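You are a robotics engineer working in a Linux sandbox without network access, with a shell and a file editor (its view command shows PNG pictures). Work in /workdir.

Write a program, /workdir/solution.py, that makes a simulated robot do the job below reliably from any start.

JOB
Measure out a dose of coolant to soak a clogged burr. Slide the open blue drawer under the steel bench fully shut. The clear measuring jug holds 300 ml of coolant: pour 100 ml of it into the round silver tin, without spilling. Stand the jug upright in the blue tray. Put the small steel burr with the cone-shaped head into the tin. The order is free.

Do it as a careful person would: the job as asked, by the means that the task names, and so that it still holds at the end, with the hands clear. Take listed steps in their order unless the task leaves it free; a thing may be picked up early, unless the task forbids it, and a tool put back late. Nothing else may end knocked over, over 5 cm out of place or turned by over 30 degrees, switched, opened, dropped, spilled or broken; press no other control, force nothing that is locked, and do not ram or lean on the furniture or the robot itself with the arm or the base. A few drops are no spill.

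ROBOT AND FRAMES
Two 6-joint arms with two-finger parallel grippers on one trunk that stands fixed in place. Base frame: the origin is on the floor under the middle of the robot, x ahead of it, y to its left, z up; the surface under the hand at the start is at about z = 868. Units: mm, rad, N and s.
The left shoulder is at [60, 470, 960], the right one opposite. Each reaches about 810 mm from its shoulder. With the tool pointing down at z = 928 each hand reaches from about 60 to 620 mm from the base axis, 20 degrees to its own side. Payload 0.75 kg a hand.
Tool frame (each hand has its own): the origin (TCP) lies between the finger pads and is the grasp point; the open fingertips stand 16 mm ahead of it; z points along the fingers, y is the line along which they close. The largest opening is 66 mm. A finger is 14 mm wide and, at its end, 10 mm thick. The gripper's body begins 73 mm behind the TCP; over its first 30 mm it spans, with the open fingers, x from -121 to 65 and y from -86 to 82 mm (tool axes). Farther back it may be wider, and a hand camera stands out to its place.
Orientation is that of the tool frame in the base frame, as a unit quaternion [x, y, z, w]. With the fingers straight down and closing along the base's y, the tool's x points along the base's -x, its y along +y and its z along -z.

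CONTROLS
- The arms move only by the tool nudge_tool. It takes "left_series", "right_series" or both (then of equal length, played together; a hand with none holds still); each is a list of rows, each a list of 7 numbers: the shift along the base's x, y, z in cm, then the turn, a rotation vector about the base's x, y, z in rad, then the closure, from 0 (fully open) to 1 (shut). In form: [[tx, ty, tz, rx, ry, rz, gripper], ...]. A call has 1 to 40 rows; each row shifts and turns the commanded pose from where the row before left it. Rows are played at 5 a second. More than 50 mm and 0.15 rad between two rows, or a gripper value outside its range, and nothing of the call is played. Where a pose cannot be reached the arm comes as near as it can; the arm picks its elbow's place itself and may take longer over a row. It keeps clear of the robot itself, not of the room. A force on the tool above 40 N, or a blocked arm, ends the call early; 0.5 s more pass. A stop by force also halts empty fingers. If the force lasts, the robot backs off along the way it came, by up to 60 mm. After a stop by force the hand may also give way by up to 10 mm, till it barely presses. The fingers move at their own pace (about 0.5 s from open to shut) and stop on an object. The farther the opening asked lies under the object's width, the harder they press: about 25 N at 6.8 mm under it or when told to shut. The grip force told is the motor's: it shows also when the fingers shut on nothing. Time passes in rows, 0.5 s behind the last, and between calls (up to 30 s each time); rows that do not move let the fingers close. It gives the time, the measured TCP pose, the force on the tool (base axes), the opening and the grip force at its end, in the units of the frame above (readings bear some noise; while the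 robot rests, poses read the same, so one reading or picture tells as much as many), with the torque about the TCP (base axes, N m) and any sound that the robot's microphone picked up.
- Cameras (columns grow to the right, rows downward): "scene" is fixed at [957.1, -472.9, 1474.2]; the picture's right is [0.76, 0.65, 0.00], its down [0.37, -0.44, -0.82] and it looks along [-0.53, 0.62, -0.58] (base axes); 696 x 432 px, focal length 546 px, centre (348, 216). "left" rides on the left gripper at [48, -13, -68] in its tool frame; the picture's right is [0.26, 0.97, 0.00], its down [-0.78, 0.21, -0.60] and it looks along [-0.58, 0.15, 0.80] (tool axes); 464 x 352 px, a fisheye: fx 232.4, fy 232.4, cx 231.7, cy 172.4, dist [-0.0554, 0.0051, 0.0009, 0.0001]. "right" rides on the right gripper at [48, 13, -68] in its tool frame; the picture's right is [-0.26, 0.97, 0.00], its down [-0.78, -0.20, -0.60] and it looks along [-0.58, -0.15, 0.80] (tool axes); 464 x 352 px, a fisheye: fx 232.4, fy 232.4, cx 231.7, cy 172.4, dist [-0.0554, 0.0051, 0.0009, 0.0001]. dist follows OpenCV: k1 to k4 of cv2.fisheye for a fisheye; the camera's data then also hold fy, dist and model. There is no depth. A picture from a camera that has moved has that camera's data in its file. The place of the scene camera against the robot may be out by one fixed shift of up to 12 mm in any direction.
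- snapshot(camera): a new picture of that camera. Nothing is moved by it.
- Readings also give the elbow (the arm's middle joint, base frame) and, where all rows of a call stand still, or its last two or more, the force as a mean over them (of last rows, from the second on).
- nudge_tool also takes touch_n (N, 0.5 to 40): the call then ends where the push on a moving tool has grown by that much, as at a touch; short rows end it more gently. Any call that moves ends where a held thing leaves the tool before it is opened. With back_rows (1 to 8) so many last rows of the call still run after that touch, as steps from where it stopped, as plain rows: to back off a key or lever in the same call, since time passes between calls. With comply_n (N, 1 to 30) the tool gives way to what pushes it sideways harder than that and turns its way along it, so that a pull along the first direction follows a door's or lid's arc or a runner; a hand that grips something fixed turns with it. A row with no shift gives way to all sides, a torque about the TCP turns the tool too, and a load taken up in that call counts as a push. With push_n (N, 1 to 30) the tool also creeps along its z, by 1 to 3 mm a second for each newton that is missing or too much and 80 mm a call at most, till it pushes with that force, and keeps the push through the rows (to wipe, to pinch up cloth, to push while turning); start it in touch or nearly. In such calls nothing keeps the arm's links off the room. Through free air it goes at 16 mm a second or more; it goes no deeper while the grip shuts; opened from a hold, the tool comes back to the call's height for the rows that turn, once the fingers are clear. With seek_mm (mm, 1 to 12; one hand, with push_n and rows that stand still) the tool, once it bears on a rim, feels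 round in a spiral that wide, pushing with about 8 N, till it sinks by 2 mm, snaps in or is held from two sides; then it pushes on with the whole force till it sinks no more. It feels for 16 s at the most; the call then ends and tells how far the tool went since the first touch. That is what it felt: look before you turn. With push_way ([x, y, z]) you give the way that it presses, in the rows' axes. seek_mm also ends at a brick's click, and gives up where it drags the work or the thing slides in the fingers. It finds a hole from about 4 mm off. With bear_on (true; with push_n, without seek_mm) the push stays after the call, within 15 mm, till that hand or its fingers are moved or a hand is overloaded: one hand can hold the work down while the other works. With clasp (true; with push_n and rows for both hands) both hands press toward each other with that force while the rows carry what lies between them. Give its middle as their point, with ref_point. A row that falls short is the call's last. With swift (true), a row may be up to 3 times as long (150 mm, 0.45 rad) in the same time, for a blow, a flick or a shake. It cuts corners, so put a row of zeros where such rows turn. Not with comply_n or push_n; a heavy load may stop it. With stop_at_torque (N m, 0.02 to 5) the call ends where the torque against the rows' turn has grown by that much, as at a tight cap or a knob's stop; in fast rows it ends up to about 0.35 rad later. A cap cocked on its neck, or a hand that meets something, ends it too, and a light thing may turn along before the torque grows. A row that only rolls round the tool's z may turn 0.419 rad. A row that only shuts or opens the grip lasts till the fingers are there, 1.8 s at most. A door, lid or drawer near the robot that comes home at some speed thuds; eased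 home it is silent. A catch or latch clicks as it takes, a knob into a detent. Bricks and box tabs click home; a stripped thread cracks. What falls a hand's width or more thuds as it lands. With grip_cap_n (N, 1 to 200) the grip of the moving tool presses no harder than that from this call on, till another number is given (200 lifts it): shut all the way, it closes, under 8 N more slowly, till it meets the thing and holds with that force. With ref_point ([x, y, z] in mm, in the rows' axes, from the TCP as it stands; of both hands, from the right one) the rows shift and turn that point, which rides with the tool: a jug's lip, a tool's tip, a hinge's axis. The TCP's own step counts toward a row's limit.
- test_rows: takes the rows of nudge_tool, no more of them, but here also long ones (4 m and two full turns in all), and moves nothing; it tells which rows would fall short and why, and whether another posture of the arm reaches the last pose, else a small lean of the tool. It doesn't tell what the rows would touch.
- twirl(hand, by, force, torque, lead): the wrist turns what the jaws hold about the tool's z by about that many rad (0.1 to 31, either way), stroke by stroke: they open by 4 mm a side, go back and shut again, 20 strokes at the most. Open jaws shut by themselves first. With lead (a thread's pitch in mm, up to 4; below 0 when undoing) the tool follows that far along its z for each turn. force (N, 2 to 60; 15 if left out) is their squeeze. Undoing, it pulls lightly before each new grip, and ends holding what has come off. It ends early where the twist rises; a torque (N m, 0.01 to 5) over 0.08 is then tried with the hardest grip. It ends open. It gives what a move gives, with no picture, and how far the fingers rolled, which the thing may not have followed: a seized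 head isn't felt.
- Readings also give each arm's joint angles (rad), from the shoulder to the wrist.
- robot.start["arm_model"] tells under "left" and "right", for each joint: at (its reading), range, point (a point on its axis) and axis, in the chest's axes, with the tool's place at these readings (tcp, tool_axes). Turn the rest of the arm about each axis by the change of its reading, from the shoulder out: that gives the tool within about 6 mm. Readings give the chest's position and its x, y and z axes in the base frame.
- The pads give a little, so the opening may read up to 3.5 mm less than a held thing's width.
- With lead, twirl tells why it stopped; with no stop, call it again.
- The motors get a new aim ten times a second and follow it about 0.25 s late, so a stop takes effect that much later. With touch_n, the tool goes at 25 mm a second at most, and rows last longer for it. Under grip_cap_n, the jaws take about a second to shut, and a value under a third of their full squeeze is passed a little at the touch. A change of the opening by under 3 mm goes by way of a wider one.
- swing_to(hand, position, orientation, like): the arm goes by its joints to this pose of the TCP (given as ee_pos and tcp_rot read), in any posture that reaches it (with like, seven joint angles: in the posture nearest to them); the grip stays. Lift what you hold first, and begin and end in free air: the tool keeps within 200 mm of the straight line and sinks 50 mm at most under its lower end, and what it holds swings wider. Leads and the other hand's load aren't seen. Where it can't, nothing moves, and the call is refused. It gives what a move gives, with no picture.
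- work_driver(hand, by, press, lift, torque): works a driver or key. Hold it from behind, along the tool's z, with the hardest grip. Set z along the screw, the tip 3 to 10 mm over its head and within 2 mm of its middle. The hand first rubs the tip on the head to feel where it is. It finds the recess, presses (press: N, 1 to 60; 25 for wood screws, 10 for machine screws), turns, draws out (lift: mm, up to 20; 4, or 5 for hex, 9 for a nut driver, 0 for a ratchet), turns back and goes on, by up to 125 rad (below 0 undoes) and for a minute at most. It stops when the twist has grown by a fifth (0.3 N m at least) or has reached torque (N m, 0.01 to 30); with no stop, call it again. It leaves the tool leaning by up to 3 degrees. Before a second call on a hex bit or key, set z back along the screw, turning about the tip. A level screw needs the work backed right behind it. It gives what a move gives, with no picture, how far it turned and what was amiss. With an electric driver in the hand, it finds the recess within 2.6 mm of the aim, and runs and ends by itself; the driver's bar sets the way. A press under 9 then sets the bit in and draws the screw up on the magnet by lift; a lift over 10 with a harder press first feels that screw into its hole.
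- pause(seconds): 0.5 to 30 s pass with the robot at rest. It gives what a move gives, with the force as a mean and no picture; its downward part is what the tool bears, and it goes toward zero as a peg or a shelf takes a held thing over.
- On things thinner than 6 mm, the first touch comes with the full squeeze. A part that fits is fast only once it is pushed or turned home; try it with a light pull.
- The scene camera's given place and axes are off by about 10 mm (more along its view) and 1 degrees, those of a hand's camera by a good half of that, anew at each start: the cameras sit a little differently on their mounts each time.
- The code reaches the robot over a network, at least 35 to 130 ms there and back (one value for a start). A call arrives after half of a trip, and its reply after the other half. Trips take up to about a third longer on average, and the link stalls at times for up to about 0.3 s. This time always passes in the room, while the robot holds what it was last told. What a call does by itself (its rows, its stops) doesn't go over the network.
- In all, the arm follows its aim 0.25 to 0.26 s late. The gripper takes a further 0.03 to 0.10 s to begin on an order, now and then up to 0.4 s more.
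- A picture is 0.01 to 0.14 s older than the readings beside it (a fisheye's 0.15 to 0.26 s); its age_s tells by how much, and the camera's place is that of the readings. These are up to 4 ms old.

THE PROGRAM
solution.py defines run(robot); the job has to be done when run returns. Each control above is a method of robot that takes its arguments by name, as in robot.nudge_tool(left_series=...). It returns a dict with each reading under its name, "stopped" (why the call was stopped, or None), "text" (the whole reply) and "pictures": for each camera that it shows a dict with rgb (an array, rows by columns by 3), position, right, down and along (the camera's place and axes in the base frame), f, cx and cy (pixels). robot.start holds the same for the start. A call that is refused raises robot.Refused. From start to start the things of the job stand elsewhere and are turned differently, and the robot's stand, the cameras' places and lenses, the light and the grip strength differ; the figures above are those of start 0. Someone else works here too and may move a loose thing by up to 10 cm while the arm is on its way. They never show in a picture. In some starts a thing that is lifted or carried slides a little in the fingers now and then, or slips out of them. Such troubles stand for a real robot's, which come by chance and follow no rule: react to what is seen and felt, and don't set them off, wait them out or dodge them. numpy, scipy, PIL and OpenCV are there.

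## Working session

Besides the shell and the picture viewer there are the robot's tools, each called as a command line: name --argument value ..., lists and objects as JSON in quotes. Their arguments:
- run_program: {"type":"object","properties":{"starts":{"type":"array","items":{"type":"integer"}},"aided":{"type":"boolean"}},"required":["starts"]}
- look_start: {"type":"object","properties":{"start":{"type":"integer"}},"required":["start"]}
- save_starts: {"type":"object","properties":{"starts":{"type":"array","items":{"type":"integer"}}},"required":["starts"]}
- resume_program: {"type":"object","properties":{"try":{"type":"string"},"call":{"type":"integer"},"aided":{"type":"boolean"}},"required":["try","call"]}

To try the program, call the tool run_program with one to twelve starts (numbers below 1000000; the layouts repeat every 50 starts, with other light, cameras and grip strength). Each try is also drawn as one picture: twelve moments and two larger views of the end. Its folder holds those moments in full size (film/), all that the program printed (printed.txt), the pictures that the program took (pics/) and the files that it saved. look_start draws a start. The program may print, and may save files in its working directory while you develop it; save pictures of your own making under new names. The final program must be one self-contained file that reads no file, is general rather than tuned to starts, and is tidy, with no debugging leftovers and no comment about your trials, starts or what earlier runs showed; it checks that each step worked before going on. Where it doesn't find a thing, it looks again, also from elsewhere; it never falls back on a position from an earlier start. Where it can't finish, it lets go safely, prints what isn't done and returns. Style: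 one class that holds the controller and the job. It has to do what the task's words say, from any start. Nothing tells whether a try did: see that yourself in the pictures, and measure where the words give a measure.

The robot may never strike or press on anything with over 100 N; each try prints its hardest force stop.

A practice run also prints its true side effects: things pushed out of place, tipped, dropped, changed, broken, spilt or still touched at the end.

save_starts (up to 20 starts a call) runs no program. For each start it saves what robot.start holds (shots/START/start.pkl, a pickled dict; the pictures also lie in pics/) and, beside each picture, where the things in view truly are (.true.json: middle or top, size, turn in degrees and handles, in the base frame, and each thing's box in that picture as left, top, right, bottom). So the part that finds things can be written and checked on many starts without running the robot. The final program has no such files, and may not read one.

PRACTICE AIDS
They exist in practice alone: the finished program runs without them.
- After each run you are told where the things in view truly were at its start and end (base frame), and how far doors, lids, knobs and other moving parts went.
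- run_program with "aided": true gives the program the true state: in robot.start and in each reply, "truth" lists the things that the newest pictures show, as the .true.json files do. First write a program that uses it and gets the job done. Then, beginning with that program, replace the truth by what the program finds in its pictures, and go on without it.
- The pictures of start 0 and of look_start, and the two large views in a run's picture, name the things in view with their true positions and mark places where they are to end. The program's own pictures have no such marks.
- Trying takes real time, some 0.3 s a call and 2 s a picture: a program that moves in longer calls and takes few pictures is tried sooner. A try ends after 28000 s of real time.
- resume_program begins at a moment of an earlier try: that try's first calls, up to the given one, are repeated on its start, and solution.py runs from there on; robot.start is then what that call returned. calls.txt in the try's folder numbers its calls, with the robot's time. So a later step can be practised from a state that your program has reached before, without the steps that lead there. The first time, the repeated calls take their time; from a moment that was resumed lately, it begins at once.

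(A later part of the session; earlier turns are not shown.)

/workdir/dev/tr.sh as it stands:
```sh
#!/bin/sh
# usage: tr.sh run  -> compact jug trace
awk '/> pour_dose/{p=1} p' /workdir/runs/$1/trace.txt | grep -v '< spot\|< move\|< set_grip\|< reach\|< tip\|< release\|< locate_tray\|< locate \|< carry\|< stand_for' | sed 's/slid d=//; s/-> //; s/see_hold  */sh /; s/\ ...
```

run_program --starts '[3,6,13,19,24,36,37,57,5,0,2,4]' --aided true

```text
start 3: the program ran to its end; ended at 2438 s after 1140 calls; force stops 0; side effects: none; picture: runs/024_start3/film.png
truly, at the start (base frame, mm): left bench drawer middle [491.0, 100.0, 780.0], slid to 60.0 (shut 0.0, open 360.0); measuring jug middle [637.0, -110.0, 952.0], turned 135.0 degrees; offcut tin middle [552.0, -318.0, 905.0], turned -86.0 degrees; raw tray top [670.0, 243.0, 884.0], turned 161.0 degrees; cone burr middle [513.0, -400.0, 885.0], turned -90.0 degrees; blue parts tray middle [670.0, 243.0, 900.0], turned 161.0 degrees; hex key middle [440.0, -30.0, 751.0], turned -90.0 degrees
truly, at the end (base frame, mm): left bench drawer middle [551.0, 100.0, 780.0], slid to -0.0 (shut 0.0, open 360.0); measuring jug middle [637.0, -110.0, 952.0], turned 135.0 degrees; offcut tin middle [558.0, -318.0, 905.0], turned -91.0 degrees; raw tray top [670.0, 243.0, 884.0], turned 161.0 degrees; cone burr middle [558.0, -317.0, 889.0], turned -103.0 degrees
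truly, parts that move: left bench drawer slides from 0 (shut) to 360 (open) mm: 60 at the start, -0 to 60 on the way, -0 at the end; right bench drawer slides from 0 (shut) to 360 (open) mm: 0 at the start, 0 to 0 on the way, 0 at the end
Trouble in trying to pour the dose: could not get hold of the jug
Trouble in trying to pour the dose: could not get hold of the jug
Trouble in trying to pour the dose: could not get hold of the jug
Trouble in trying to pour the dose: could not get hold of the jug
Trouble in trying to pour the dose: could not get hold of the jug
Trouble in trying to pour the dose: could not get hold of the jug
Trouble in trying to pour the dose: could not get hold of the jug
Trouble in trying to stand the jug in the tray: could not get hold of the jug
Trouble in trying to stand the jug in the tray: could not get hold of the jug
Trouble in trying to stand the jug in the tray: could not get hold of the jug
Trouble in trying to stand the jug in the tray: could not get hold of the jug
Trouble in trying to stand the jug in the tray: could not get hold of the jug
Trouble in trying to stand the jug in the tray: could not get hold of the jug
Trouble in trying to stand the jug in the tray: could not get hold of the jug
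Not done: pour the dose; stand the jug in the tray
1199 trace lines; calls 1140 pics 331 real 3163 s

start 6: the program ran to its end; ended at 897 s after 478 calls; force stops 16, the hardest at 40 N; side effects: done tray was pushed out of place; picture: runs/024_start6/film.png
truly, at the start (base frame, mm): left bench drawer middle [491.0, 200.0, 780.0], slid to 60.0 (shut 0.0, open 360.0); measuring jug middle [664.0, -44.0, 952.0], turned -9.0 degrees; offcut tin middle [503.0, -116.0, 905.0], turned 79.0 degrees; raw tray top [578.0, 370.0, 884.0], turned 135.0 degrees; cone burr middle [513.0, -300.0, 885.0], turned -90.0 degrees; blue parts tray middle [578.0, 370.0, 900.0], turned 135.0 degrees; hex key middle [440.0, 70.0, 751.0], turned -90.0 degrees
truly, at the end (base frame, mm): left bench drawer middle [551.0, 200.0, 780.0], slid to -0.0 (shut 0.0, open 360.0); measuring jug middle [549.0, -767.0, 952.0], turned -163.0 degrees; offcut tin middle [502.0, -119.0, 905.0], turned 77.0 degrees; raw tray top [578.0, 370.0, 884.0], turned 135.0 degrees; blue parts tray middle [578.0, 370.0, 900.0], turned 135.0 degrees
truly, parts that move: left bench drawer slides from 0 (shut) to 360 (open) mm: 60 at the start, -0 to 60 on the way, -0 at the end; right bench drawer slides from 0 (shut) to 360 (open) mm: 0 at the start, 0 to 0 on the way, 0 at the end; bleed button slides from 0 (shut) to 4 (open) mm: -0 at the start, -0 to -0 on the way, -0 at the end; near spindle switch turns from 0 (shut) to 80 (open) degrees: 0 at the start, 0 to 0 on the way, 0 at the end; near spindle nose turns from -4 (shut) to 4 (open) degrees: 0 at the start, 0 to 0 on the way, 0 at the end; far spindle switch turns from 0 (shut) to 80 (open) degrees: 0 at the start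, 0 to 0 on the way, 0 at the end; near brush switch turns from 0 (shut) to 80 (open) degrees: 0 at the start, 0 to 0 on the way, 0 at the end; far brush switch turns from 0 (shut) to 80 (open) degrees: 0 at the start, 0 to 0 on the way, 0 at the end
(right hand): the force on the tool passed its limit at 40 N (the readings are from after the stop); the commanded pose is now the measured one
STOPPED 135 nudge_tool stopped in row 18 (right hand): the force on the tool passed its limit at 40 N (the readings are from after the stop); the commanded pose is now the measured one
STOPPED 138 nudge_tool stopped in row 7 (right hand): the force on the tool passed its limit at 40 N (the readings are from after the stop); the commanded pose is now the measured one
STOPPED 141 nudge_tool stopped in row 11 (right hand): the force on the tool passed its limit at 40 N (the readings are from after the stop); the commanded pose is now the measured one
STOPPED 144 nudge_tool stopped in row 5 (right hand): the force on the tool passed its limit at 40 N (the readings are from after the stop); the commanded pose is now the measured one
STOPPED 146 nudge_tool stopped in row 2 (right hand): the force on the tool passed its limit at 40 N (the readings are from after the stop); the commanded pose is now the measured one
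STOPPED 149 nudge_tool stopped in row 22 (right hand): the force on the tool passed its limit at 40 N (the readings are from after the stop); the commanded pose is now the measured one
STOPPED 152 nudge_tool stopped in row 11 (right hand): the force on the tool passed its limit at 40 N (the readings are from after the stop); the commanded pose is now the measured one
Trouble in trying to pour the dose: the jug could not be carried
Trouble in trying to pour the dose: could not make out the jug and the tin
Trouble in trying to pour the dose: could not make out the jug and the tin
Trouble in trying to pour the dose: could not make out the jug and the tin
Trouble in trying to pour the dose: could not make out the jug and the tin
Trouble in trying to pour the dose: could not make out the jug and the tin
Trouble in trying to stand the jug in the tray: could not make out the jug
Trouble in trying to stand the jug in the tray: could not make out the jug
Trouble in trying to stand the jug in the tray: could not make out the jug
Trouble in trying to stand the jug in the tray: could not make out the jug
Trouble in trying to stand the jug in the tray: could not make out the jug
Trouble in trying to stand the jug in the tray: could not make out the jug
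Trouble in trying to stand the jug in the tray: could not make out the jug
Not done: pour the dose; stand the jug in the tray
459 trace lines; calls 478 pics 146 real 1922 s

start 13: the program ran to its end; ended at 481 s after 275 calls; force stops 1, the hardest at 40 N; side effects: none; picture: runs/024_start13/film.png
truly, at the start (base frame, mm): left bench drawer middle [541.0, 150.0, 780.0], slid to 60.0 (shut 0.0, open 360.0); measuring jug middle [713.0, -116.0, 952.0], turned -5.0 degrees; offcut tin middle [605.0, -274.0, 905.0], turned -178.0 degrees; raw tray top [784.0, 258.0, 884.0], turned -145.0 degrees; cone burr middle [563.0, -350.0, 885.0], turned -90.0 degrees; hex key middle [490.0, 20.0, 751.0], turned -90.0 degrees
truly, at the end (base frame, mm): left bench drawer middle [601.0, 150.0, 780.0], slid to -0.0 (shut 0.0, open 360.0); measuring jug middle [714.0, 213.0, 956.0], turned 166.0 degrees; offcut tin middle [601.0, -278.0, 905.0], turned 180.0 degrees; raw tray top [784.0, 258.0, 884.0], turned -145.0 degrees
truly, parts that move: left bench drawer slides from 0 (shut) to 360 (open) mm: 60 at the start, -0 to 60 on the way, -0 at the end; right bench drawer slides from 0 (shut) to 360 (open) mm: 0 at the start, 0 to 0 on the way, 0 at the end; bleed button slides from 0 (shut) to 4 (open) mm: -0 at the start, -0 to -0 on the way, -0 at the end; main air valve turns from 0 (shut) to 90 (open) degrees: 0 at the start, 0 to 0 on the way, 0 at the end
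STOPPED 36 nudge_tool stopped in row 6 (left hand): the force on the tool passed its limit at 40 N (the readings are from after the stop); the commanded pose is now the measured one
solution.py:630: RuntimeWarning: Mean of empty slice.
  return places[row, top[row] > 0.85 * top[row].max()].mean(axis=0) - [10, 0, 0], score.max()
  ret = um.true_divide(
Done; the tin holds about 100 ml.
247 trace lines; calls 275 pics 83 real 1918 s

start 19: the program ran to its end; ended at 344 s after 222 calls; force stops 0; side effects: none; picture: runs/024_start19/film.png
truly, at the start (base frame, mm): left bench drawer middle [441.0, 200.0, 780.0], slid to 60.0 (shut 0.0, open 360.0); measuring jug middle [644.0, -30.0, 952.0], turned -90.0 degrees; offcut tin middle [504.0, -113.0, 905.0], turned 177.0 degrees; raw tray top [564.0, 382.0, 884.0], turned 34.0 degrees; cone burr middle [463.0, -300.0, 885.0], turned -90.0 degrees; hex key middle [390.0, 70.0, 751.0], turned -90.0 degrees
truly, at the end (base frame, mm): left bench drawer middle [501.0, 200.0, 780.0], slid to -0.0 (shut 0.0, open 360.0); measuring jug middle [657.0, -17.0, 952.0], turned -85.0 degrees; offcut tin middle [504.0, -113.0, 905.0], turned 177.0 degrees; raw tray top [564.0, 382.0, 884.0], turned 34.0 degrees; cone burr middle [513.0, -108.0, 889.0], turned -110.0 degrees; blue parts tray middle [564.0, 382.0, 900.0], turned 34.0 degrees; plug gauge middle [670.0, -475.0, 887.0], turned -70.0 degrees; right bench drawer middle [500.0, -660.0, 780.0], slid to 0.0 (shut 0.0, open 360.0)
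truly, parts that move: left bench drawer slides from 0 (shut) to 360 (open) mm: 60 at the start, -0 to 60 on the way, -0 at the end; right bench drawer slides from 0 (shut) to 360 (open) mm: 0 at the start, 0 to 0 on the way, 0 at the end; bleed button slides from 0 (shut) to 4 (open) mm: -0 at the start, -0 to -0 on the way, -0 at the end
TEXT 37 ['heard: thud']
STOPPED 87 nudge_tool stopped in row 9 (right hand): the held thing left the tool; the commanded pose is now the measured one
Trouble in trying to pour the dose: the fingers have not got the jug
Trouble in trying to pour the dose: the jug is out of reach
Trouble in trying to pour the dose: the jug is out of reach
Trouble in trying to pour the dose: the jug is out of reach
Trouble in trying to pour the dose: the jug is out of reach
Trouble in trying to pour the dose: the jug is out of reach
Trouble in trying to pour the dose: the jug is out of reach
Trouble in trying to stand the jug in the tray: the jug is out of reach
Trouble in trying to stand the jug in the tray: the jug is out of reach
Trouble in trying to stand the jug in the tray: the jug is out of reach
Trouble in trying to stand the jug in the tray: the jug is out of reach
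Trouble in trying to stand the jug in the tray: the jug is out of reach
Trouble in trying to stand the jug in the tray: the jug is out of reach
Trouble in trying to stand the jug in the tray: the jug is out of reach
Not done: pour the dose; stand the jug in the tray
272 trace lines; calls 222 pics 61 real 629 s

start 24: the program ran to its end; ended at 317 s after 178 calls; force stops 5, the hardest at 40 N; side effects: jug tipped; spilled 289 ml or g; something was spilt; picture: runs/024_start24/film.png
truly, at the start (base frame, mm): left bench drawer middle [491.0, 200.0, 780.0], slid to 60.0 (shut 0.0, open 360.0); measuring jug middle [653.0, -55.0, 952.0], turned -85.0 degrees; offcut tin middle [520.0, -220.0, 905.0], turned 3.0 degrees; raw tray top [718.0, 283.0, 884.0], turned -93.0 degrees; cone burr middle [513.0, -300.0, 885.0], turned -90.0 degrees; hex key middle [440.0, 70.0, 751.0], turned -90.0 degrees
truly, at the end (base frame, mm): left bench drawer middle [551.0, 200.0, 780.0], slid to -0.0 (shut 0.0, open 360.0); measuring jug middle [613.0, -96.0, 931.0], turned -77.0 degrees; offcut tin middle [521.0, -222.0, 905.0], turned 3.0 degrees; raw tray top [718.0, 297.0, 884.0], turned -93.0 degrees; cone burr middle [516.0, -221.0, 889.0], turned -91.0 degrees
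truly, parts that move: left bench drawer slides from 0 (shut) to 360 (open) mm: 60 at the start, -0 to 60 on the way, -0 at the end; right bench drawer slides from 0 (shut) to 360 (open) mm: 0 at the start, 0 to 0 on the way, 0 at the end; bleed button slides from 0 (shut) to 4 (open) mm: -0 at the start, -0 to -0 on the way, -0 at the end
solution.py:630: RuntimeWarning: Mean of empty slice.
  return places[row, top[row] > 0.85 * top[row].max()].mean(axis=0) - [10, 0, 0], score.max()
  ret = um.true_divide(
STOPPED 88 nudge_tool stopped in row 4 (right hand): the force on the tool passed its limit at 40 N (the readings are from after the stop); the commanded pose is now the measured one
STOPPED 90 nudge_tool stopped in row 2 (right hand): the force on the tool passed its limit at 40 N (the readings are from after the stop); the commanded pose is now the measured one
STOPPED 92 nudge_tool stopped in row 5 (right hand): the force on the tool passed its limit at 40 N (the readings are from after the stop); the commanded pose is now the measured one
STOPPED 95 nudge_tool stopped in row 4 (right hand): the force on the tool passed its limit at 40 N (the readings are from after the stop); the commanded pose is now the measured one
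Trouble in trying to pour the dose: there is no free way for the jug
Trouble in trying to pour the dose: a pose is out of the arm's reach
Trouble in trying to pour the dose: a pose is out of the arm's reach
Trouble in trying to pour the dose: a pose is out of the arm's reach
Trouble in trying to pour the dose: a pose is out of the arm's reach
Trouble in trying to pour the dose: a pose is out of the arm's reach
Trouble in trying to pour the dose: a pose is out of the arm's reach
Trouble in trying to stand the jug in the tray: a pose is out of the arm's reach
Trouble in trying to stand the jug in the tray: a pose is out of the arm's reach
Trouble in trying to stand the jug in the tray: a pose is out of the arm's reach
Trouble in trying to stand the jug in the tray: a pose is out of the arm's reach
Trouble in trying to stand the jug in the tray: a pose is out of the arm's reach
STOPPED 121 nudge_tool stopped in row 19 (right hand): the force on the tool passed its limit at 40 N (the readings are from after the stop); the commanded pose is now the measured one
Trouble in trying to stand the jug in the tray: could not make out the jug
Trouble in trying to stand the jug in the tray: could not make out the jug
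Not done: pour the dose; stand the jug in the tray
222 trace lines; calls 178 pics 39 real 1625 s

start 36: the program ran to its end; ended at 523 s after 325 calls; force stops 4, the hardest at 40 N; side effects: none; picture: runs/024_start36/film.png
truly, at the start (base frame, mm): left bench drawer middle [491.0, 150.0, 780.0], slid to 60.0 (shut 0.0, open 360.0); measuring jug middle [691.0, -85.0, 952.0], turned 173.0 degrees; offcut tin middle [519.0, -258.0, 905.0], turned -35.0 degrees; raw tray top [659.0, 286.0, 884.0], turned -162.0 degrees; cone burr middle [513.0, -350.0, 885.0], turned -90.0 degrees; hex key middle [440.0, 20.0, 751.0], turned -90.0 degrees
truly, at the end (base frame, mm): left bench drawer middle [551.0, 150.0, 780.0], slid to -0.0 (shut 0.0, open 360.0); measuring jug middle [650.0, 281.0, 956.0], turned 179.0 degrees; offcut tin middle [522.0, -256.0, 905.0], turned -32.0 degrees; raw tray top [659.0, 286.0, 884.0], turned -162.0 degrees
truly, parts that move: left bench drawer slides from 0 (shut) to 360 (open) mm: 60 at the start, -0 to 60 on the way, -0 at the end; right bench drawer slides from 0 (shut) to 360 (open) mm: 0 at the start, 0 to 0 on the way, 0 at the end; main air valve turns from 0 (shut) to 90 (open) degrees: 0 at the start, 0 to 0 on the way, 0 at the end
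STOPPED 38 nudge_tool stopped in row 5 (left hand): the force on the tool passed its limit at 40 N (the readings are from after the stop); the commanded pose is now the measured one
STOPPED 96 nudge_tool stopped in row 7 (right hand): the force on the tool passed its limit at 40 N (the readings are from after the stop); the commanded pose is now the measured one
STOPPED 99 nudge_tool stopped in row 5 (right hand): the force on the tool passed its limit at 40 N (the readings are from after the stop); the commanded pose is now the measured one
STOPPED 102 nudge_tool stopped in row 5 (right hand): the force on the tool passed its limit at 40 N (the readings are from after the stop); the commanded pose is now the measured one
Done; the tin holds about 98 ml.
285 trace lines; calls 325 pics 89 real 1742 s

start 37: the program ran to its end; ended at 770 s after 418 calls; force stops 9, the hardest at 40 N; side effects: jug tipped; spilled 297 ml or g; something was spilt; picture: runs/024_start37/film.png
truly, at the start (base frame, mm): left bench drawer middle [441.0, 150.0, 780.0], slid to 60.0 (shut 0.0, open 360.0); measuring jug middle [581.0, -52.0, 952.0], turned 164.0 degrees; offcut tin middle [475.0, -218.0, 905.0], turned -15.0 degrees; raw tray top [586.0, 260.0, 884.0], turned -25.0 degrees; cone burr middle [463.0, -350.0, 885.0], turned -90.0 degrees; hex key middle [390.0, 20.0, 751.0], turned -90.0 degrees; blue parts tray middle [586.0, 260.0, 900.0], turned -25.0 degrees
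truly, at the end (base frame, mm): left bench drawer middle [499.0, 150.0, 780.0], slid to 1.5 (shut 0.0, open 360.0); measuring jug middle [784.0, -95.0, 928.0], turned 12.0 degrees; offcut tin middle [475.0, -217.0, 905.0], turned -15.0 degrees; raw tray top [586.0, 260.0, 884.0], turned -25.0 degrees; cone burr middle [478.0, -215.0, 889.0], turned -90.0 degrees; blue parts tray middle [586.0, 260.0, 900.0], turned -25.0 degrees; index card middle [644.0, -315.0, 881.0], turned -103.0 degrees; plug gauge middle [670.0, -525.0, 887.0], turned -70.0 degrees
truly, parts that move: left bench drawer slides from 0 (shut) to 360 (open) mm: 60 at the start, 1.5 to 60 on the way, 1.5 at the end; right bench drawer slides from 0 (shut) to 360 (open) mm: 0 at the start, 0 to 0 on the way, 0 at the end
he readings are from after the stop); the commanded pose is now the measured one
STOPPED 92 nudge_tool stopped in row 8 (left hand): the force on the tool passed its limit at 40 N (the readings are from after the stop); the commanded pose is now the measured one
STOPPED 95 nudge_tool stopped in row 11 (left hand): the force on the tool passed its limit at 40 N (the readings are from after the stop); the commanded pose is now the measured one
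STOPPED 98 nudge_tool stopped in row 4 (left hand): the force on the tool passed its limit at 40 N (the readings are from after the stop); the commanded pose is now the measured one
STOPPED 101 nudge_tool stopped in row 10 (left hand): the force on the tool passed its limit at 40 N (the readings are from after the stop); the commanded pose is now the measured one
STOPPED 103 nudge_tool stopped in row 7 (left hand): the force on the tool passed its limit at 40 N (the readings are from after the stop); the commanded pose is now the measured one
STOPPED 105 nudge_tool stopped in row 4 (left hand): the force on the tool passed its limit at 40 N (the readings are from after the stop); the commanded pose is now the measured one
Trouble in trying to pour the dose: the jug could not be carried
STOPPED 109 nudge_tool stopped in row 9 (left hand): the force on the tool passed its limit at 40 N (the readings are from after the stop); the commanded pose is now the measured one
Trouble in trying to pour the dose: could not make out the jug and the tin
Trouble in trying to pour the dose: could not make out the jug and the tin
Trouble in trying to pour the dose: could not make out the jug and the tin
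Trouble in trying to pour the dose: could not make out the jug and the tin
Trouble in trying to pour the dose: could not make out the jug and the tin
Trouble in trying to pour the dose: could not make out the jug and the tin
Trouble in trying to stand the jug in the tray: could not make out the jug
Trouble in trying to stand the jug in the tray: could not make out the jug
Trouble in trying to stand the jug in the tray: could not make out the jug
Trouble in trying to stand the jug in the tray: could not make out the jug
Trouble in trying to stand the jug in the tray: could not make out the jug
Trouble in trying to stand the jug in the tray: could not make out the jug
Trouble in trying to stand the jug in the tray: could not make out the jug
Not done: pour the dose; stand the jug in the tray
392 trace lines; calls 418 pics 149 real 2110 s

start 57: the program ran to its end; ended at 454 s after 282 calls; force stops 0; side effects: none; picture: runs/024_start57/film.png
truly, at the start (base frame, mm): left bench drawer middle [441.0, 200.0, 780.0], slid to 60.0 (shut 0.0, open 360.0); measuring jug middle [564.0, -36.0, 952.0], turned -167.0 degrees; offcut tin middle [492.0, -226.0, 905.0], turned -5.0 degrees; raw tray top [584.0, 293.0, 884.0], turned -86.0 degrees; cone burr middle [463.0, -300.0, 885.0], turned -90.0 degrees; hex key middle [390.0, 70.0, 751.0], turned -90.0 degrees; blue parts tray middle [584.0, 293.0, 900.0], turned -86.0 degrees; index card middle [665.0, -220.0, 881.0], turned -96.0 degrees
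truly, at the end (base frame, mm): left bench drawer middle [501.0, 200.0, 780.0], slid to -0.0 (shut 0.0, open 360.0); measuring jug middle [594.0, 237.0, 956.0], turned 123.0 degrees; offcut tin middle [494.0, -229.0, 905.0], turned -5.0 degrees; raw tray top [584.0, 293.0, 884.0], turned -86.0 degrees; blue parts tray middle [584.0, 293.0, 900.0], turned -86.0 degrees; plug gauge middle [670.0, -475.0, 887.0], turned -70.0 degrees
truly, parts that move: left bench drawer slides from 0 (shut) to 360 (open) mm: 60 at the start, -0 to 60 on the way, -0 at the end; right bench drawer slides from 0 (shut) to 360 (open) mm: 0 at the start, 0 to 0 on the way, 0 at the end; bleed button slides from 0 (shut) to 4 (open) mm: -0 at the start, -0 to -0 on the way, -0 at the end; main air valve turns from 0 (shut) to 90 (open) degrees: 0 at the start, 0 to 0 on the way, 0 at the end
Done; the tin holds about 99 ml.
253 trace lines; calls 282 pics 85 real 1782 s

start 5: the program ran to its end; ended at 432 s after 284 calls; force stops 0; side effects: none; picture: runs/024_start5/film.png
truly, at the start (base frame, mm): left bench drawer middle [491.0, 200.0, 780.0], slid to 60.0 (shut 0.0, open 360.0); measuring jug middle [522.0, -53.0, 952.0], turned -163.0 degrees; offcut tin middle [467.0, -219.0, 905.0], turned -147.0 degrees; raw tray top [609.0, 274.0, 884.0], turned -148.0 degrees; cone burr middle [513.0, -300.0, 885.0], turned -90.0 degrees; hex key middle [440.0, 70.0, 751.0], turned -90.0 degrees
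truly, at the end (base frame, mm): left bench drawer middle [551.0, 200.0, 780.0], slid to -0.0 (shut 0.0, open 360.0); measuring jug middle [593.0, 256.0, 956.0], turned -178.0 degrees; offcut tin middle [523.0, -196.0, 905.0], turned -140.0 degrees; raw tray top [609.0, 274.0, 884.0], turned -148.0 degrees; blue parts tray middle [609.0, 274.0, 900.0], turned -148.0 degrees
truly, parts that move: left bench drawer slides from 0 (shut) to 360 (open) mm: 60 at the start, -0 to 60 on the way, -0 at the end; right bench drawer slides from 0 (shut) to 360 (open) mm: 0 at the start, 0 to 0 on the way, 0 at the end
Done; the tin holds about 101 ml.
233 trace lines; calls 284 pics 96 real 1845 s

start 0: the program ran to its end; ended at 454 s after 290 calls; force stops 0; side effects: none; picture: runs/024_start0/film.png
truly, at the start (base frame, mm): left bench drawer middle [441.0, 200.0, 780.0], slid to 60.0 (shut 0.0, open 360.0); measuring jug middle [547.0, 27.0, 952.0], turned 180.0 degrees; offcut tin middle [543.0, -155.0, 905.0], turned -164.0 degrees; raw tray top [655.0, 323.0, 884.0], turned -15.0 degrees; cone burr middle [463.0, -300.0, 885.0], turned -90.0 degrees; hex key middle [390.0, 70.0, 751.0], turned -90.0 degrees
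truly, at the end (base frame, mm): left bench drawer middle [501.0, 200.0, 780.0], slid to -0.0 (shut 0.0, open 360.0); measuring jug middle [634.0, 319.0, 956.0], turned -165.0 degrees; offcut tin middle [536.0, -153.0, 905.0], turned -164.0 degrees; raw tray top [655.0, 323.0, 884.0], turned -15.0 degrees; plug gauge middle [670.0, -475.0, 887.0], turned -70.0 degrees; blue parts tray middle [655.0, 323.0, 900.0], turned -15.0 degrees; right bench drawer middle [500.0, -660.0, 780.0], slid to 0.0 (shut 0.0, open 360.0)
truly, parts that move: left bench drawer slides from 0 (shut) to 360 (open) mm: 60 at the start, -0 to 60 on the way, -0 at the end; right bench drawer slides from 0 (shut) to 360 (open) mm: 0 at the start, 0 to 0 on the way, 0 at the end; main air valve turns from 0 (shut) to 90 (open) degrees: 0 at the start, 0 to 0 on the way, 0 at the end; pressure knob turns from 0 (shut) to 160 (open) degrees: 120 at the start, 120 to 120 on the way, 120 at the end; bleed button slides from 0 (shut) to 4 (open) mm: -0 at the start, -0 to -0 on the way, -0 at the end
Done; the tin holds about 101 ml.
258 trace lines; calls 290 pics 93 real 1779 s

start 2: the program ran to its end; ended at 452 s after 283 calls; force stops 0; side effects: none; picture: runs/024_start2/film.png
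truly, at the start (base frame, mm): left bench drawer middle [441.0, 150.0, 780.0], slid to 60.0 (shut 0.0, open 360.0); measuring jug middle [420.0, -45.0, 952.0], turned 66.0 degrees; offcut tin middle [530.0, -229.0, 905.0], turned 81.0 degrees; raw tray top [583.0, 321.0, 884.0], turned -173.0 degrees; cone burr middle [463.0, -350.0, 885.0], turned -90.0 degrees; hex key middle [390.0, 20.0, 751.0], turned -90.0 degrees
truly, at the end (base frame, mm): left bench drawer middle [499.0, 150.0, 780.0], slid to 1.2 (shut 0.0, open 360.0); measuring jug middle [582.0, 316.0, 956.0], turned 178.0 degrees; offcut tin middle [530.0, -229.0, 905.0], turned 81.0 degrees; raw tray top [583.0, 321.0, 884.0], turned -173.0 degrees; blue parts tray middle [583.0, 321.0, 900.0], turned -173.0 degrees; plug gauge middle [670.0, -525.0, 887.0], turned -70.0 degrees
truly, parts that move: left bench drawer slides from 0 (shut) to 360 (open) mm: 60 at the start, 1.2 to 60 on the way, 1.2 at the end; right bench drawer slides from 0 (shut) to 360 (open) mm: 0 at the start, 0 to 0 on the way, 0 at the end; bleed button slides from 0 (shut) to 4 (open) mm: -0 at the start, -0 to -0 on the way, -0 at the end
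Done; the tin holds about 99 ml.
256 trace lines; calls 283 pics 87 real 1947 s

start 4: the program ran to its end; ended at 2346 s after 1041 calls; force stops 0; side effects: none; picture: runs/024_start4/film.png
truly, at the start (base frame, mm): left bench drawer middle [441.0, 150.0, 780.0], slid to 60.0 (shut 0.0, open 360.0); measuring jug middle [583.0, -90.0, 952.0], turned 157.0 degrees; offcut tin middle [519.0, -284.0, 905.0], turned -86.0 degrees; raw tray top [581.0, 272.0, 884.0], turned 69.0 degrees; cone burr middle [463.0, -350.0, 885.0], turned -90.0 degrees; hex key middle [390.0, 20.0, 751.0], turned -90.0 degrees; blue parts tray middle [581.0, 272.0, 900.0], turned 69.0 degrees
truly, at the end (base frame, mm): left bench drawer middle [501.0, 150.0, 780.0], slid to -0.0 (shut 0.0, open 360.0); measuring jug middle [583.0, -90.0, 952.0], turned 157.0 degrees; offcut tin middle [522.0, -283.0, 905.0], turned -86.0 degrees; raw tray top [581.0, 272.0, 884.0], turned 69.0 degrees; cone burr middle [521.0, -282.0, 889.0], turned -96.0 degrees; blue parts tray middle [581.0, 272.0, 900.0], turned 69.0 degrees; plug gauge middle [670.0, -525.0, 887.0], turned -70.0 degrees
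truly, parts that move: left bench drawer slides from 0 (shut) to 360 (open) mm: 60 at the start, -0 to 60 on the way, -0 at the end; right bench drawer slides from 0 (shut) to 360 (open) mm: 0 at the start, 0 to 0 on the way, 0 at the end
Trouble in trying to pour the dose: could not get hold of the jug
Trouble in trying to pour the dose: could not get hold of the jug
Trouble in trying to pour the dose: could not get hold of the jug
Trouble in trying to pour the dose: could not get hold of the jug
Trouble in trying to pour the dose: could not get hold of the jug
Trouble in trying to pour the dose: could not get hold of the jug
Trouble in trying to pour the dose: could not get hold of the jug
Trouble in trying to stand the jug in the tray: could not get hold of the jug
Trouble in trying to stand the jug in the tray: could not get hold of the jug
Trouble in trying to stand the jug in the tray: could not get hold of the jug
Trouble in trying to stand the jug in the tray: could not get hold of the jug
Trouble in trying to stand the jug in the tray: could not get hold of the jug
Trouble in trying to stand the jug in the tray: could not get hold of the jug
Trouble in trying to stand the jug in the tray: could not get hold of the jug
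Not done: pour the dose; stand the jug in the tray
1116 trace lines; calls 1041 pics 288 real 3212 s
```

```bash
cd /workdir; for s in 3 4; do echo == $s; dev/tr.sh 024_start$s 170 | sed -n 1,14p; done
```

```text
== 3
 77 127.3 > pour_dose []
 80 130.0 locate jug [ 3.2 -0.5 0 ] 1 tin [-2.7 -0.5 0 ] tray [ 0 -3] 1 off [-0 0.1 0 -0.1 -0.1 -3.4] [-0.3 0.1 -0.3 0.3 0.3 -4 ]
 80 130.0 < best_grip [right] [right,grip[(2, 18)]] 
 81 132.6 > take_jug [right,grip[(2, 18)]]
 86 137.9 < last_look [right] None 
 86 137.9 < take_jug None TRUE [637, -110, 952] y135.0 t0 f880.0
 91 145.5 locate jug [3 0.5 0 ] 1 tin [-1.1 0.3 0 ] tray [ 0 -3] 1 off [-0.1 0.1 -0 -0.1 -0.1 -3.4] [-0.3 0.3 -0.6 0.4 0.3 -3.9]
 91 145.5 < best_grip [right] [right,grip[(2, 18)]] 
 92 147.8 > take_jug [right,grip[(2, 18)]]
 98 155.6 < last_look [right] None 
 98 155.6 < take_jug None TRUE [637, -110, 952] y135.0 t0 f880.0
101 159.4 locate jug [1.7 0.9 0 ] -3 tin [-1.2 0.7 0 ] tray [ 0 -3] 1 off [-0.1 0.1 0 -0.1 -0.1 -3.4] [-0.3 0.3 -0.6 0.4 0.3 -3.9]
101 159.4 < best_grip [right] [right,grip[(2, 18)]] 
102 161.9 > take_jug [right,grip[(2, 18)]]
== 4
 74 127.2 > pour_dose []
 77 130.2 locate jug [-3.6 0.4 0 ] 1 tin [-9.5 1.5 0 ] tray [-1 -2] 0 off [ 1.1 -0.6 1.3 -3.1 0.3 0.8] [-0.8 0.3 -0.3 2 2.6 0.3]
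 77 130.2 < best_grip [right] [right,grip[(2, 12)]] 
 78 133.0 > take_jug [right,grip[(2, 12)]]
 81 136.8 < last_look [right] None 
 81 136.8 < take_jug None TRUE [583, -90, 952] y157.0 t0 f880.0
 84 142.4 locate jug [-3.9 -0.3 0 ] -1 tin [-9.1 1.7 0 ] tray [-1 -2] 0 off [ 1.1 -0.5 1.3 -3.1 0.3 0.8] [-0.8 0.2 -0.2 2 2.5 0.4]
 84 142.4 < best_grip [right] [right,grip[(2, 12)]] 
 85 145.6 > take_jug [right,grip[(2, 12)]]
 88 151.1 < last_look [right] None 
 88 151.1 < take_jug None TRUE [583, -90, 952] y157.0 t0 f880.0
 91 156.7 locate jug [-4.2 0.8 0 ] -3 tin [-8.8 1.9 0 ] tray [-1 -2] 0 off [ 1.1 -0.5 1.3 -3.1 0.3 0.8] [-0.8 0.1 -0.2 2 2.5 0.4]
 91 156.7 < best_grip [right] [right,grip[(2, 12)]] 
 92 159.7 > take_jug [right,grip[(2, 12)]]
```

```bash
cd /workdir && for s in 24 19; do echo == $s; dev/tr.sh 024_start$s 230 | sed -n 2,19p; done
```

```text
== 24
 72 130.1 locate jug [3.1 1 0 ] 1 tin [1.7 2.4 0 ] tray [12 -3] 0 off [-0.3 0.1 0.1 0.6 -0.5 2.2] [-0.4 -0.3 0.4 1.5 -1.2 1 ]
 72 130.1 < best_grip [right] [right,grip[(2, 23)]] 
 73 133.8 > take_jug [right,grip[(2, 23)]]
 79 141.4 < last_look [right] ([658 -35 881] yaw-85 tilt1.4) 
 85 160.1 < sh [] False sc=0.00 [0 0 0] r=[0 0 0] est [658 -51 955] y-84 t0.7 w=5.5 b=14.3* q3=30 F=[9.6, 7.8, 10.8] TRUE [657, -55, 953] y-84.0 t0 f880.0
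 85 160.1 < take_jug None sc=0.00 [0 0 0] r=[0 0 0] est [658 -51 955] y-84 t0.7 w=5.5 b=14.3* q3=30 F=[9.6, 7.8, 10.8] TRUE [657, -55, 953] y-84.0 t0 f880.0
 85 160.1 > stand_for [right]
 86 161.1 > carry [([533 -13 881] yaw-124 tilt0.0)]
 87 163.6 < sh [] False sc=0.00 [0 0 0] r=[0 0 0] est [678 -30 977] y-84 t9.8 w=5.3 b=14.5* q3=30 F=[-12.3, -10.3, -3.4] TRUE [672, -26, 967] y-84.0 t13 f875.0
 89 165.8 < sh [] False sc=0.00 [0 0 0] r=[0 0 0] est [679 -29 978] y-84 t9.9 w=5.3 b=14.5* q3=31 F=[1, 0.2, -4.1] TRUE [673, -25, 967] y-85.0 t13 f874.0
 91 168.2 < sh [] False sc=0.00 [0 0 0] r=[0 0 0] est [679 -27 976] y-85 t10.4 w=5.2 b=14.6* q3=30 F=[-23.9, -15.9, -12.2] TRUE [675, -24, 967] y-85.0 t13 f874.0
 93 170.7 < sh [] False sc=0.00 [0 0 0] r=[0 0 0] est [682 -28 970] y-85 t10.1 w=5.2 b=14.6* q3=30 F=[10.5, 8.8, -0.5] TRUE [678, -25, 961] y-85.0 t13 f868.0
 94 175.6 < sh [] False sc=0.00 [0 0 0] r=[0 0 0] est [683 -28 971] y-85 t9.3 w=5.3 b=14.7* q3=25 F=[-28.6, -20.2, -9.9] TRUE [677, -23, 959] y-85.0 t13 f867.0
 96 177.8 < sh [] False sc=0.00 [0 0 0] r=[0 0 0] est [683 -25 973] y-85 t10.1 w=5.2 b=14.7* q3=25 F=[-1.6, -0.9, -5.4] TRUE [678, -20, 962] y-85.0 t13 f869.0
 96 177.8 ! carry there is no free way for the jug 
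 96 177.8 ! stand_for there is no free way for the jug 
 96 177.8 ! pour_dose there is no free way for the jug 
 96 177.8 > recover []
== 19
 76 136.1 locate jug [-2.7 7.2 0 ] 0 tin [-3.2 3.8 0 ] tray [-4 -2] 2 off [ 1.2 -0.2 0.6 -4.1 1 -4.8] [-0.8 0.3 -1 2.7 2 -1.5]
 76 136.1 < best_grip [right] [right,grip[(3, 27)]] 
 77 138.8 > take_jug [right,grip[(3, 27)]]
 80 144.2 < last_look [right] ([638 -12 880] yaw-90 tilt1.1) 
 85 158.2 < sh [] False sc=0.00 [0 0 0] r=[0 0 0] est [638 -22 954] y-90 t0.2 w=5.8 b=14.1* q3=38 F=[-7.1, -5.2, 5.1] TRUE [646, -25, 952] y-87.0 t0 f880.0
 85 158.2 < take_jug None sc=0.00 [0 0 0] r=[0 0 0] est [638 -22 954] y-90 t0.2 w=5.8 b=14.1* q3=38 F=[-7.1, -5.2, 5.1] TRUE [646, -25, 952] y-87.0 t0 f880.0
 85 158.2 > stand_for [right]
 86 159.0 > carry [([445 20 879] yaw-148 tilt0.0)]
 95 180.0 ! sh the fingers have not got the jug TRUE [657, -17, 952] y-85.0 t0 f880.0
 95 180.0 ! carry the fingers have not got the jug 
 95 180.0 ! stand_for the fingers have not got the jug 
 95 180.0 ! pour_dose the fingers have not got the jug 
 95 180.0 > recover []
 97 181.8 < recover None 
 97 181.8 > pour_dose []
100 187.7 locate jug [1.9 4.7 0 ] 1 tin [-3 3.8 0 ] tray [-4 -2] 2 off [ 1.2 -0.2 0.6 -4.1 1 -4.8] [-0.8 0.2 -0.7 2.8 1.8 -1.6]
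100 187.7 ! best_grip the jug is out of reach 
100 187.7 ! pour_dose the jug is out of reach 
```

```bash
cd /workdir && for s in 37 6; do echo == $s; dev/tr.sh 024_start$s 230 | grep -v "could not make out\|recover\|> pour_dose" | sed -n 2,38p; done
```

```text
== 37
 76 129.6 < best_grip [right] [left,grip[(0, 0)]] 
 77 135.1 > take_jug [left,grip[(0, 0)]]
 80 141.9 < last_look [left] ([609 -58 881] yaw165 tilt1.1) 
 85 160.1 < sh [] False sc=0.00 [0 0 0] r=[0 0 0] est [601 -55 945] y164 t1.3 w=22.0 b=14.4* q3=36 F=[-21.4, 28.3, 0.2] TRUE [589, -55, 952] y164.0 t0 f880.0
 85 160.1 < take_jug None sc=0.00 [0 0 0] r=[0 0 0] est [601 -55 945] y164 t1.3 w=22.0 b=14.4* q3=36 F=[-21.4, 28.3, 0.2] TRUE [589, -55, 952] y164.0 t0 f880.0
 85 160.1 > stand_for [right]
 86 161.0 > carry [([479 -45 880] yaw-172 tilt0.0)]
 88 163.2 < sh [] False sc=0.00 [0 0 0] r=[0 0 0] est [604 -57 947] y164 t0.5 w=21.9 b=14.4* q3=36 F=[-11.7, 15.9, -6.6] TRUE [592, -56, 954] y164.0 t1 f880.0
 90 165.8 < sh [] False sc=0.00 [0 0 0] r=[0 0 0] est [615 -63 978] y164 t6.6 w=21.9 b=14.5* q3=34 F=[-7.7, 9.9, -6.8] TRUE [603, -61, 985] y164.0 t7 f901.0
 91 167.3 < sh [] False sc=0.00 [0 0 0] r=[0 0 0] est [620 -67 984] y163 t10.0 w=21.9 b=14.6* q3=35 F=[-5.6, 6.9, 0.1] TRUE [608, -66, 990] y163.0 t10 f903.0
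 93 170.3 < sh [] False sc=0.00 [0 0 0] r=[0 0 0] est [609 -67 988] y166 t10.4 w=21.9 b=14.5* q3=34 F=[-13, 20.8, -9] TRUE [597, -66, 994] y166.0 t11 f907.0
 94 171.1 < sh [] False sc=0.00 [0 0 0] r=[0 0 0] est [608 -68 992] y166 t10.6 w=21.9 b=14.5* q3=33 F=[0.7, -0.2, -14.3] TRUE [596, -66, 999] y166.0 t11 f911.0
 96 174.7 < sh [] False sc=0.00 [0 0 0] r=[0 0 0] est [570 -64 998] y174 t11.2 w=21.9 b=14.2* q3=33 F=[-1.3, 2.2, -5.2] TRUE [558, -62, 1005] y174.0 t12 f916.0
 97 175.8 < sh [] False sc=0.00 [0 0 0] r=[0 0 0] est [570 -64 982] y174 t10.0 w=21.9 b=14.2* q3=34 F=[-10.5, 20, -3.6] TRUE [558, -63, 989] y174.0 t10 f901.0
 99 177.8 < sh [] False sc=0.00 [0 0 0] r=[0 0 0] est [566 -64 975] y174 t9.7 w=21.9 b=14.2* q3=34 F=[-4.7, 9.6, -6.6] TRUE [554, -63, 982] y174.0 t10 f895.0
100 179.1 < sh [] False sc=0.00 [0 0 0] r=[0 0 0] est [568 -64 991] y175 t10.6 w=21.9 b=14.2* q3=32 F=[3.9, -6.5, -12.6] TRUE [556, -62, 998] y175.0 t11 f910.0
102 182.5 < sh [] False sc=0.00 [0 0 0] r=[0 0 0] est [ 545 -63 1007] y179 t11.6 w=21.9 b=14.0* q3=29 F=[4, -8.4, -3.5] TRUE [533, -62, 1015] y179.0 t12 f924.0
104 185.4 < sh [] False sc=0.00 [0 0 0] r=[0 0 0] est [ 546 -70 1024] y178 t13.2 w=21.9 b=14.1* q3=27 F=[-0.6, 0.7, -4.7] TRUE [534, -68, 1031] y178.0 t14 f937.0
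106 187.5 < sh [] False sc=0.00 [0 0 0] r=[0 0 0] est [ 546 -74 1023] y178 t13.7 w=21.9 b=14.1* q3=27 F=[4.1, -8.9, -4] TRUE [534, -72, 1030] y178.0 t14 f935.0
106 187.5 ! carry the jug could not be carried 
106 187.5 ! stand_for the jug could not be carried 
106 187.5 ! pour_dose the jug could not be carried 
108 189.2 > stand_down []
108 189.2 > put_jug [([536 -77 880] yaw175 tilt0.0)]
115 211.0 < put_jug None TRUE [784, -95, 928] y12.0 t86 f831.0
115 211.0 < stand_down None 
136 255.1 locate off [ 0.3 0.1 -0.1 -1.1 -3.1 2.2] [-1.2 -0.2 0.2 2.8 -3 3.7] {'bench': array([361., 0., 880]), 'tin': array([ 486., -216., 880]), 'tray': array([600., 260., 880])}
159 297.9 locate off [ 0.3 0.1 -0.1 -1.1 -3.1 2.1] [-1.1 -0.3 0.3 2.8 -3.1 3.8] {'bench': array([361., 0., 880]), 'tin': array([ 486., -215., 880]), 'tray': array([600., 260., 880])}
182 341.9 locate off [ 0.2 0.1 -0.1 -1 -3.1 2 ] [-1.1 -0.3 0.2 2.8 -3.2 3.9] {'bench': array([361., 0., 880]), 'tin': array([ 486., -215., 880]), 'tray': array([600., 260., 880])}
205 384.7 locate off [ 0.2 0.1 -0 -1 -3.1 2 ] [-1.1 -0.4 0.3 2.8 -3.2 3.9] {'bench': array([361., 0., 880]), 'tin': array([ 486., -215., 880]), 'tray': array([600., 260., 880])}
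228 428.3 locate off [ 0.2 0.1 -0 -1 -3.1 1.9] [-1.1 -0.4 0.3 2.8 -3.2 4 ] {'bench': array([361., 0., 880]), 'tin': array([ 486., -215., 880]), 'tray': array([600., 260., 880])}
251 471.4 locate off [ 0.2 0.1 -0 -1 -3.1 1.9] [-1.1 -0.3 0.2 2.7 -3.2 4 ] {'bench': array([361., 0., 880]), 'tin': array([ 486., -215., 880]), 'tray': array([600., 260., 880])}
253 473.6 > stow_jug []
274 519.7 locate jug [-487.9 138.9 0 ] -34 tin [11.4 2 0 ] tray [14 0] 1 off [ 0.2 0.1 0 -1 -3.2 2.1] [-1.1 -0.3 0.2 2.8 -3.2 4 ]
276 521.6 > stow_jug []
297 561.0 locate off [ 0.2 0.1 0 -1 -3.2 2.1] [-1.1 -0.3 0.2 2.8 -3.2 4 ] {'bench': array([361., 0., 880]), 'tin': array([ 486., -215., 880]), 'tray': array([600., 260., 880])}
299 563.2 > stow_jug []
== 6
 74 129.4 < best_grip [right] [right,grip[(3, 19)]] 
 75 133.0 > take_jug [right,grip[(3, 19)]]
 77 136.8 < last_look [right] ([655 -37 880] yaw-9 tilt0.5) 
 82 150.3 < sh [] False sc=0.00 [0 0 0] r=[0 0 0] est [673 -40 956] y-8 t1.0 w=4.4 b=14.1* q3=41 F=[2.2, 2.5, 5.9] TRUE [680, -32, 954] y6.0 t1 f879.0
 82 150.3 < take_jug None sc=0.00 [0 0 0] r=[0 0 0] est [673 -40 956] y-8 t1.0 w=4.4 b=14.1* q3=41 F=[2.2, 2.5, 5.9] TRUE [680, -32, 954] y6.0 t1 f879.0
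 82 150.3 > stand_for [right]
 83 151.1 > carry [([ 585 -275 879] yaw-98 tilt0.0)]
 84 153.5 < sh [] False sc=0.00 [0 0 0] r=[0 0 0] est [689 -17 987] y-9 t11.1 w=4.5 b=14.3* q3=41 F=[-4.9, -2.8, -0.3] TRUE [692, -5, 981] y5.0 t11 f892.0
 86 157.1 < sh [] False sc=0.00 [0 0 0] r=[0 0 0] est [695 -23 996] y-11 t12.1 w=4.5 b=14.4* q3=40 F=[-5.8, -4, -6.4] TRUE [699, -12, 989] y3.0 t13 f899.0
 87 158.2 < sh [] False sc=0.00 [0 0 0] r=[0 0 0] est [694 -26 984] y-11 t10.5 w=4.5 b=14.3* q3=41 F=[0.9, -0.7, -0.2] TRUE [698, -14, 977] y3.0 t11 f889.0
 89 162.2 < sh [] False sc=0.00 [0 0 0] r=[0 0 0] est [699 -34 987] y-14 t11.2 w=4.5 b=14.4* q3=40 F=[-18.2, -14.4, -10.4] TRUE [703, -22, 980] y0.0 t12 f891.0
 90 163.1 < sh [] False sc=0.00 [0 0 0] r=[0 0 0] est [700 -35 991] y-14 t11.0 w=4.5 b=14.4* q3=40 F=[-3.6, -3, -15] TRUE [703, -23, 984] y0.0 t11 f895.0
 92 165.4 < sh [] False sc=0.00 [0 0 0] r=[0 0 0] est [701 -36 994] y-15 t11.2 w=4.5 b=14.4* q3=39 F=[-16.8, -14.9, -10.3] TRUE [704, -24, 987] y0.0 t12 f898.0
 93 166.4 < sh [] False sc=0.00 [0 0 0] r=[0 0 0] est [699 -35 979] y-14 t10.1 w=4.5 b=14.4* q3=40 F=[6.9, 5.3, 3.7] TRUE [703, -23, 971] y0.0 t11 f884.0
 95 169.3 < sh [] False sc=0.00 [0 0 0] r=[0 0 0] est [703 -38 986] y-15 t10.7 w=4.5 b=14.4* q3=38 F=[2.5, 2.2, -3.4] TRUE [706, -26, 978] y-1.0 t11 f890.0
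 96 170.1 < sh [] False sc=0.00 [0 0 0] r=[0 0 0] est [704 -37 994] y-15 t11.4 w=4.5 b=14.4* q3=38 F=[-6.7, -3.8, -14.4] TRUE [708, -25, 987] y-1.0 t12 f898.0
 98 174.5 < sh [] False sc=0.00 [0 0 0] r=[0 0 0] est [695 -59 974] y-19 t5.7 w=4.3 b=14.3* q3=37 F=[8.2, 7.2, -1.3] TRUE [699, -47, 966] y-5.0 t8 f884.0
 99 176.1 < sh [] False sc=0.00 [0 0 0] r=[0 0 0] est [707 -52 977] y-19 t9.8 w=4.3 b=14.4* q3=38 F=[-16.3, -13.6, -5.1] TRUE [711, -40, 969] y-4.0 t11 f882.0
101 179.8 < sh [] False sc=0.00 [0 0 0] r=[0 0 0] est [705 -64 975] y-22 t7.7 w=4.7 b=14.4* q3=38 F=[-12.8, -12, -9.7] TRUE [709, -52, 966] y-7.0 t9 f884.0
102 180.8 < sh [] False sc=0.00 [0 0 0] r=[0 0 0] est [711 -58 987] y-21 t11.1 w=4.7 b=14.4* q3=37 F=[5.2, 5.5, -11.9] TRUE [716, -46, 980] y-7.0 t12 f891.0
104 185.6 < sh [] False sc=0.00 [0 0 0] r=[0 0 0] est [ 699 -101 967] y-31 t3.3 w=4.8 b=14.2* q3=36 F=[0.5, 0.1, -5.9] TRUE [705, -92, 958] y-16.0 t6 f877.0
106 188.0 < sh [] False sc=0.00 [0 0 0] r=[0 0 0] est [715 -94 989] y-31 t9.9 w=4.8 b=14.3* q3=37 F=[-6, -4.9, -7.9] TRUE [722, -84, 981] y-16.0 t10 f895.0
106 188.0 ! carry the jug could not be carried 
106 188.0 ! stand_for the jug could not be carried 
106 188.0 ! pour_dose the jug could not be carried 
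108 189.6 > stand_down []
108 189.6 > put_jug [([680 -99 879] yaw-30 tilt0.0)]
116 209.0 < put_jug None TRUE [706, -99, 952] y-15.0 t0 f880.0
116 209.0 < stand_down None 
121 217.7 locate jug [1.9 4 0 ] -1 tin [5.7 6.5 0 ] tray [ 2 10] 0 off [-1.8 -0.2 0.7 2.5 1.8 1.4] [-1.4 0 -0.4 4.1 -0.8 2.3]
121 217.7 < best_grip [right] [right,grip[(3, 19)]] 
122 220.6 > take_jug [right,grip[(3, 19)]]
124 227.0 < last_look [right] ([697 -90 879] yaw-15 tilt1.1) 
129 240.6 < sh [] False sc=0.00 [0 0 0] r=[0 0 0] est [708 -96 955] y-16 t0.5 w=5.0 b=14.2* q3=39 F=[-18.6, -13, -1] TRUE [715, -91, 953] y-4.0 t0 f880.0
129 240.6 < take_jug None sc=0.00 [0 0 0] r=[0 0 0] est [708 -96 955] y-16 t0.5 w=5.0 b=14.2* q3=39 F=[-18.6, -13, -1] TRUE [715, -91, 953] y-4.0 t0 f880.0
129 240.6 > stand_for [right]
130 241.4 > carry [([ 580 -283 879] yaw-102 tilt0.0)]
```

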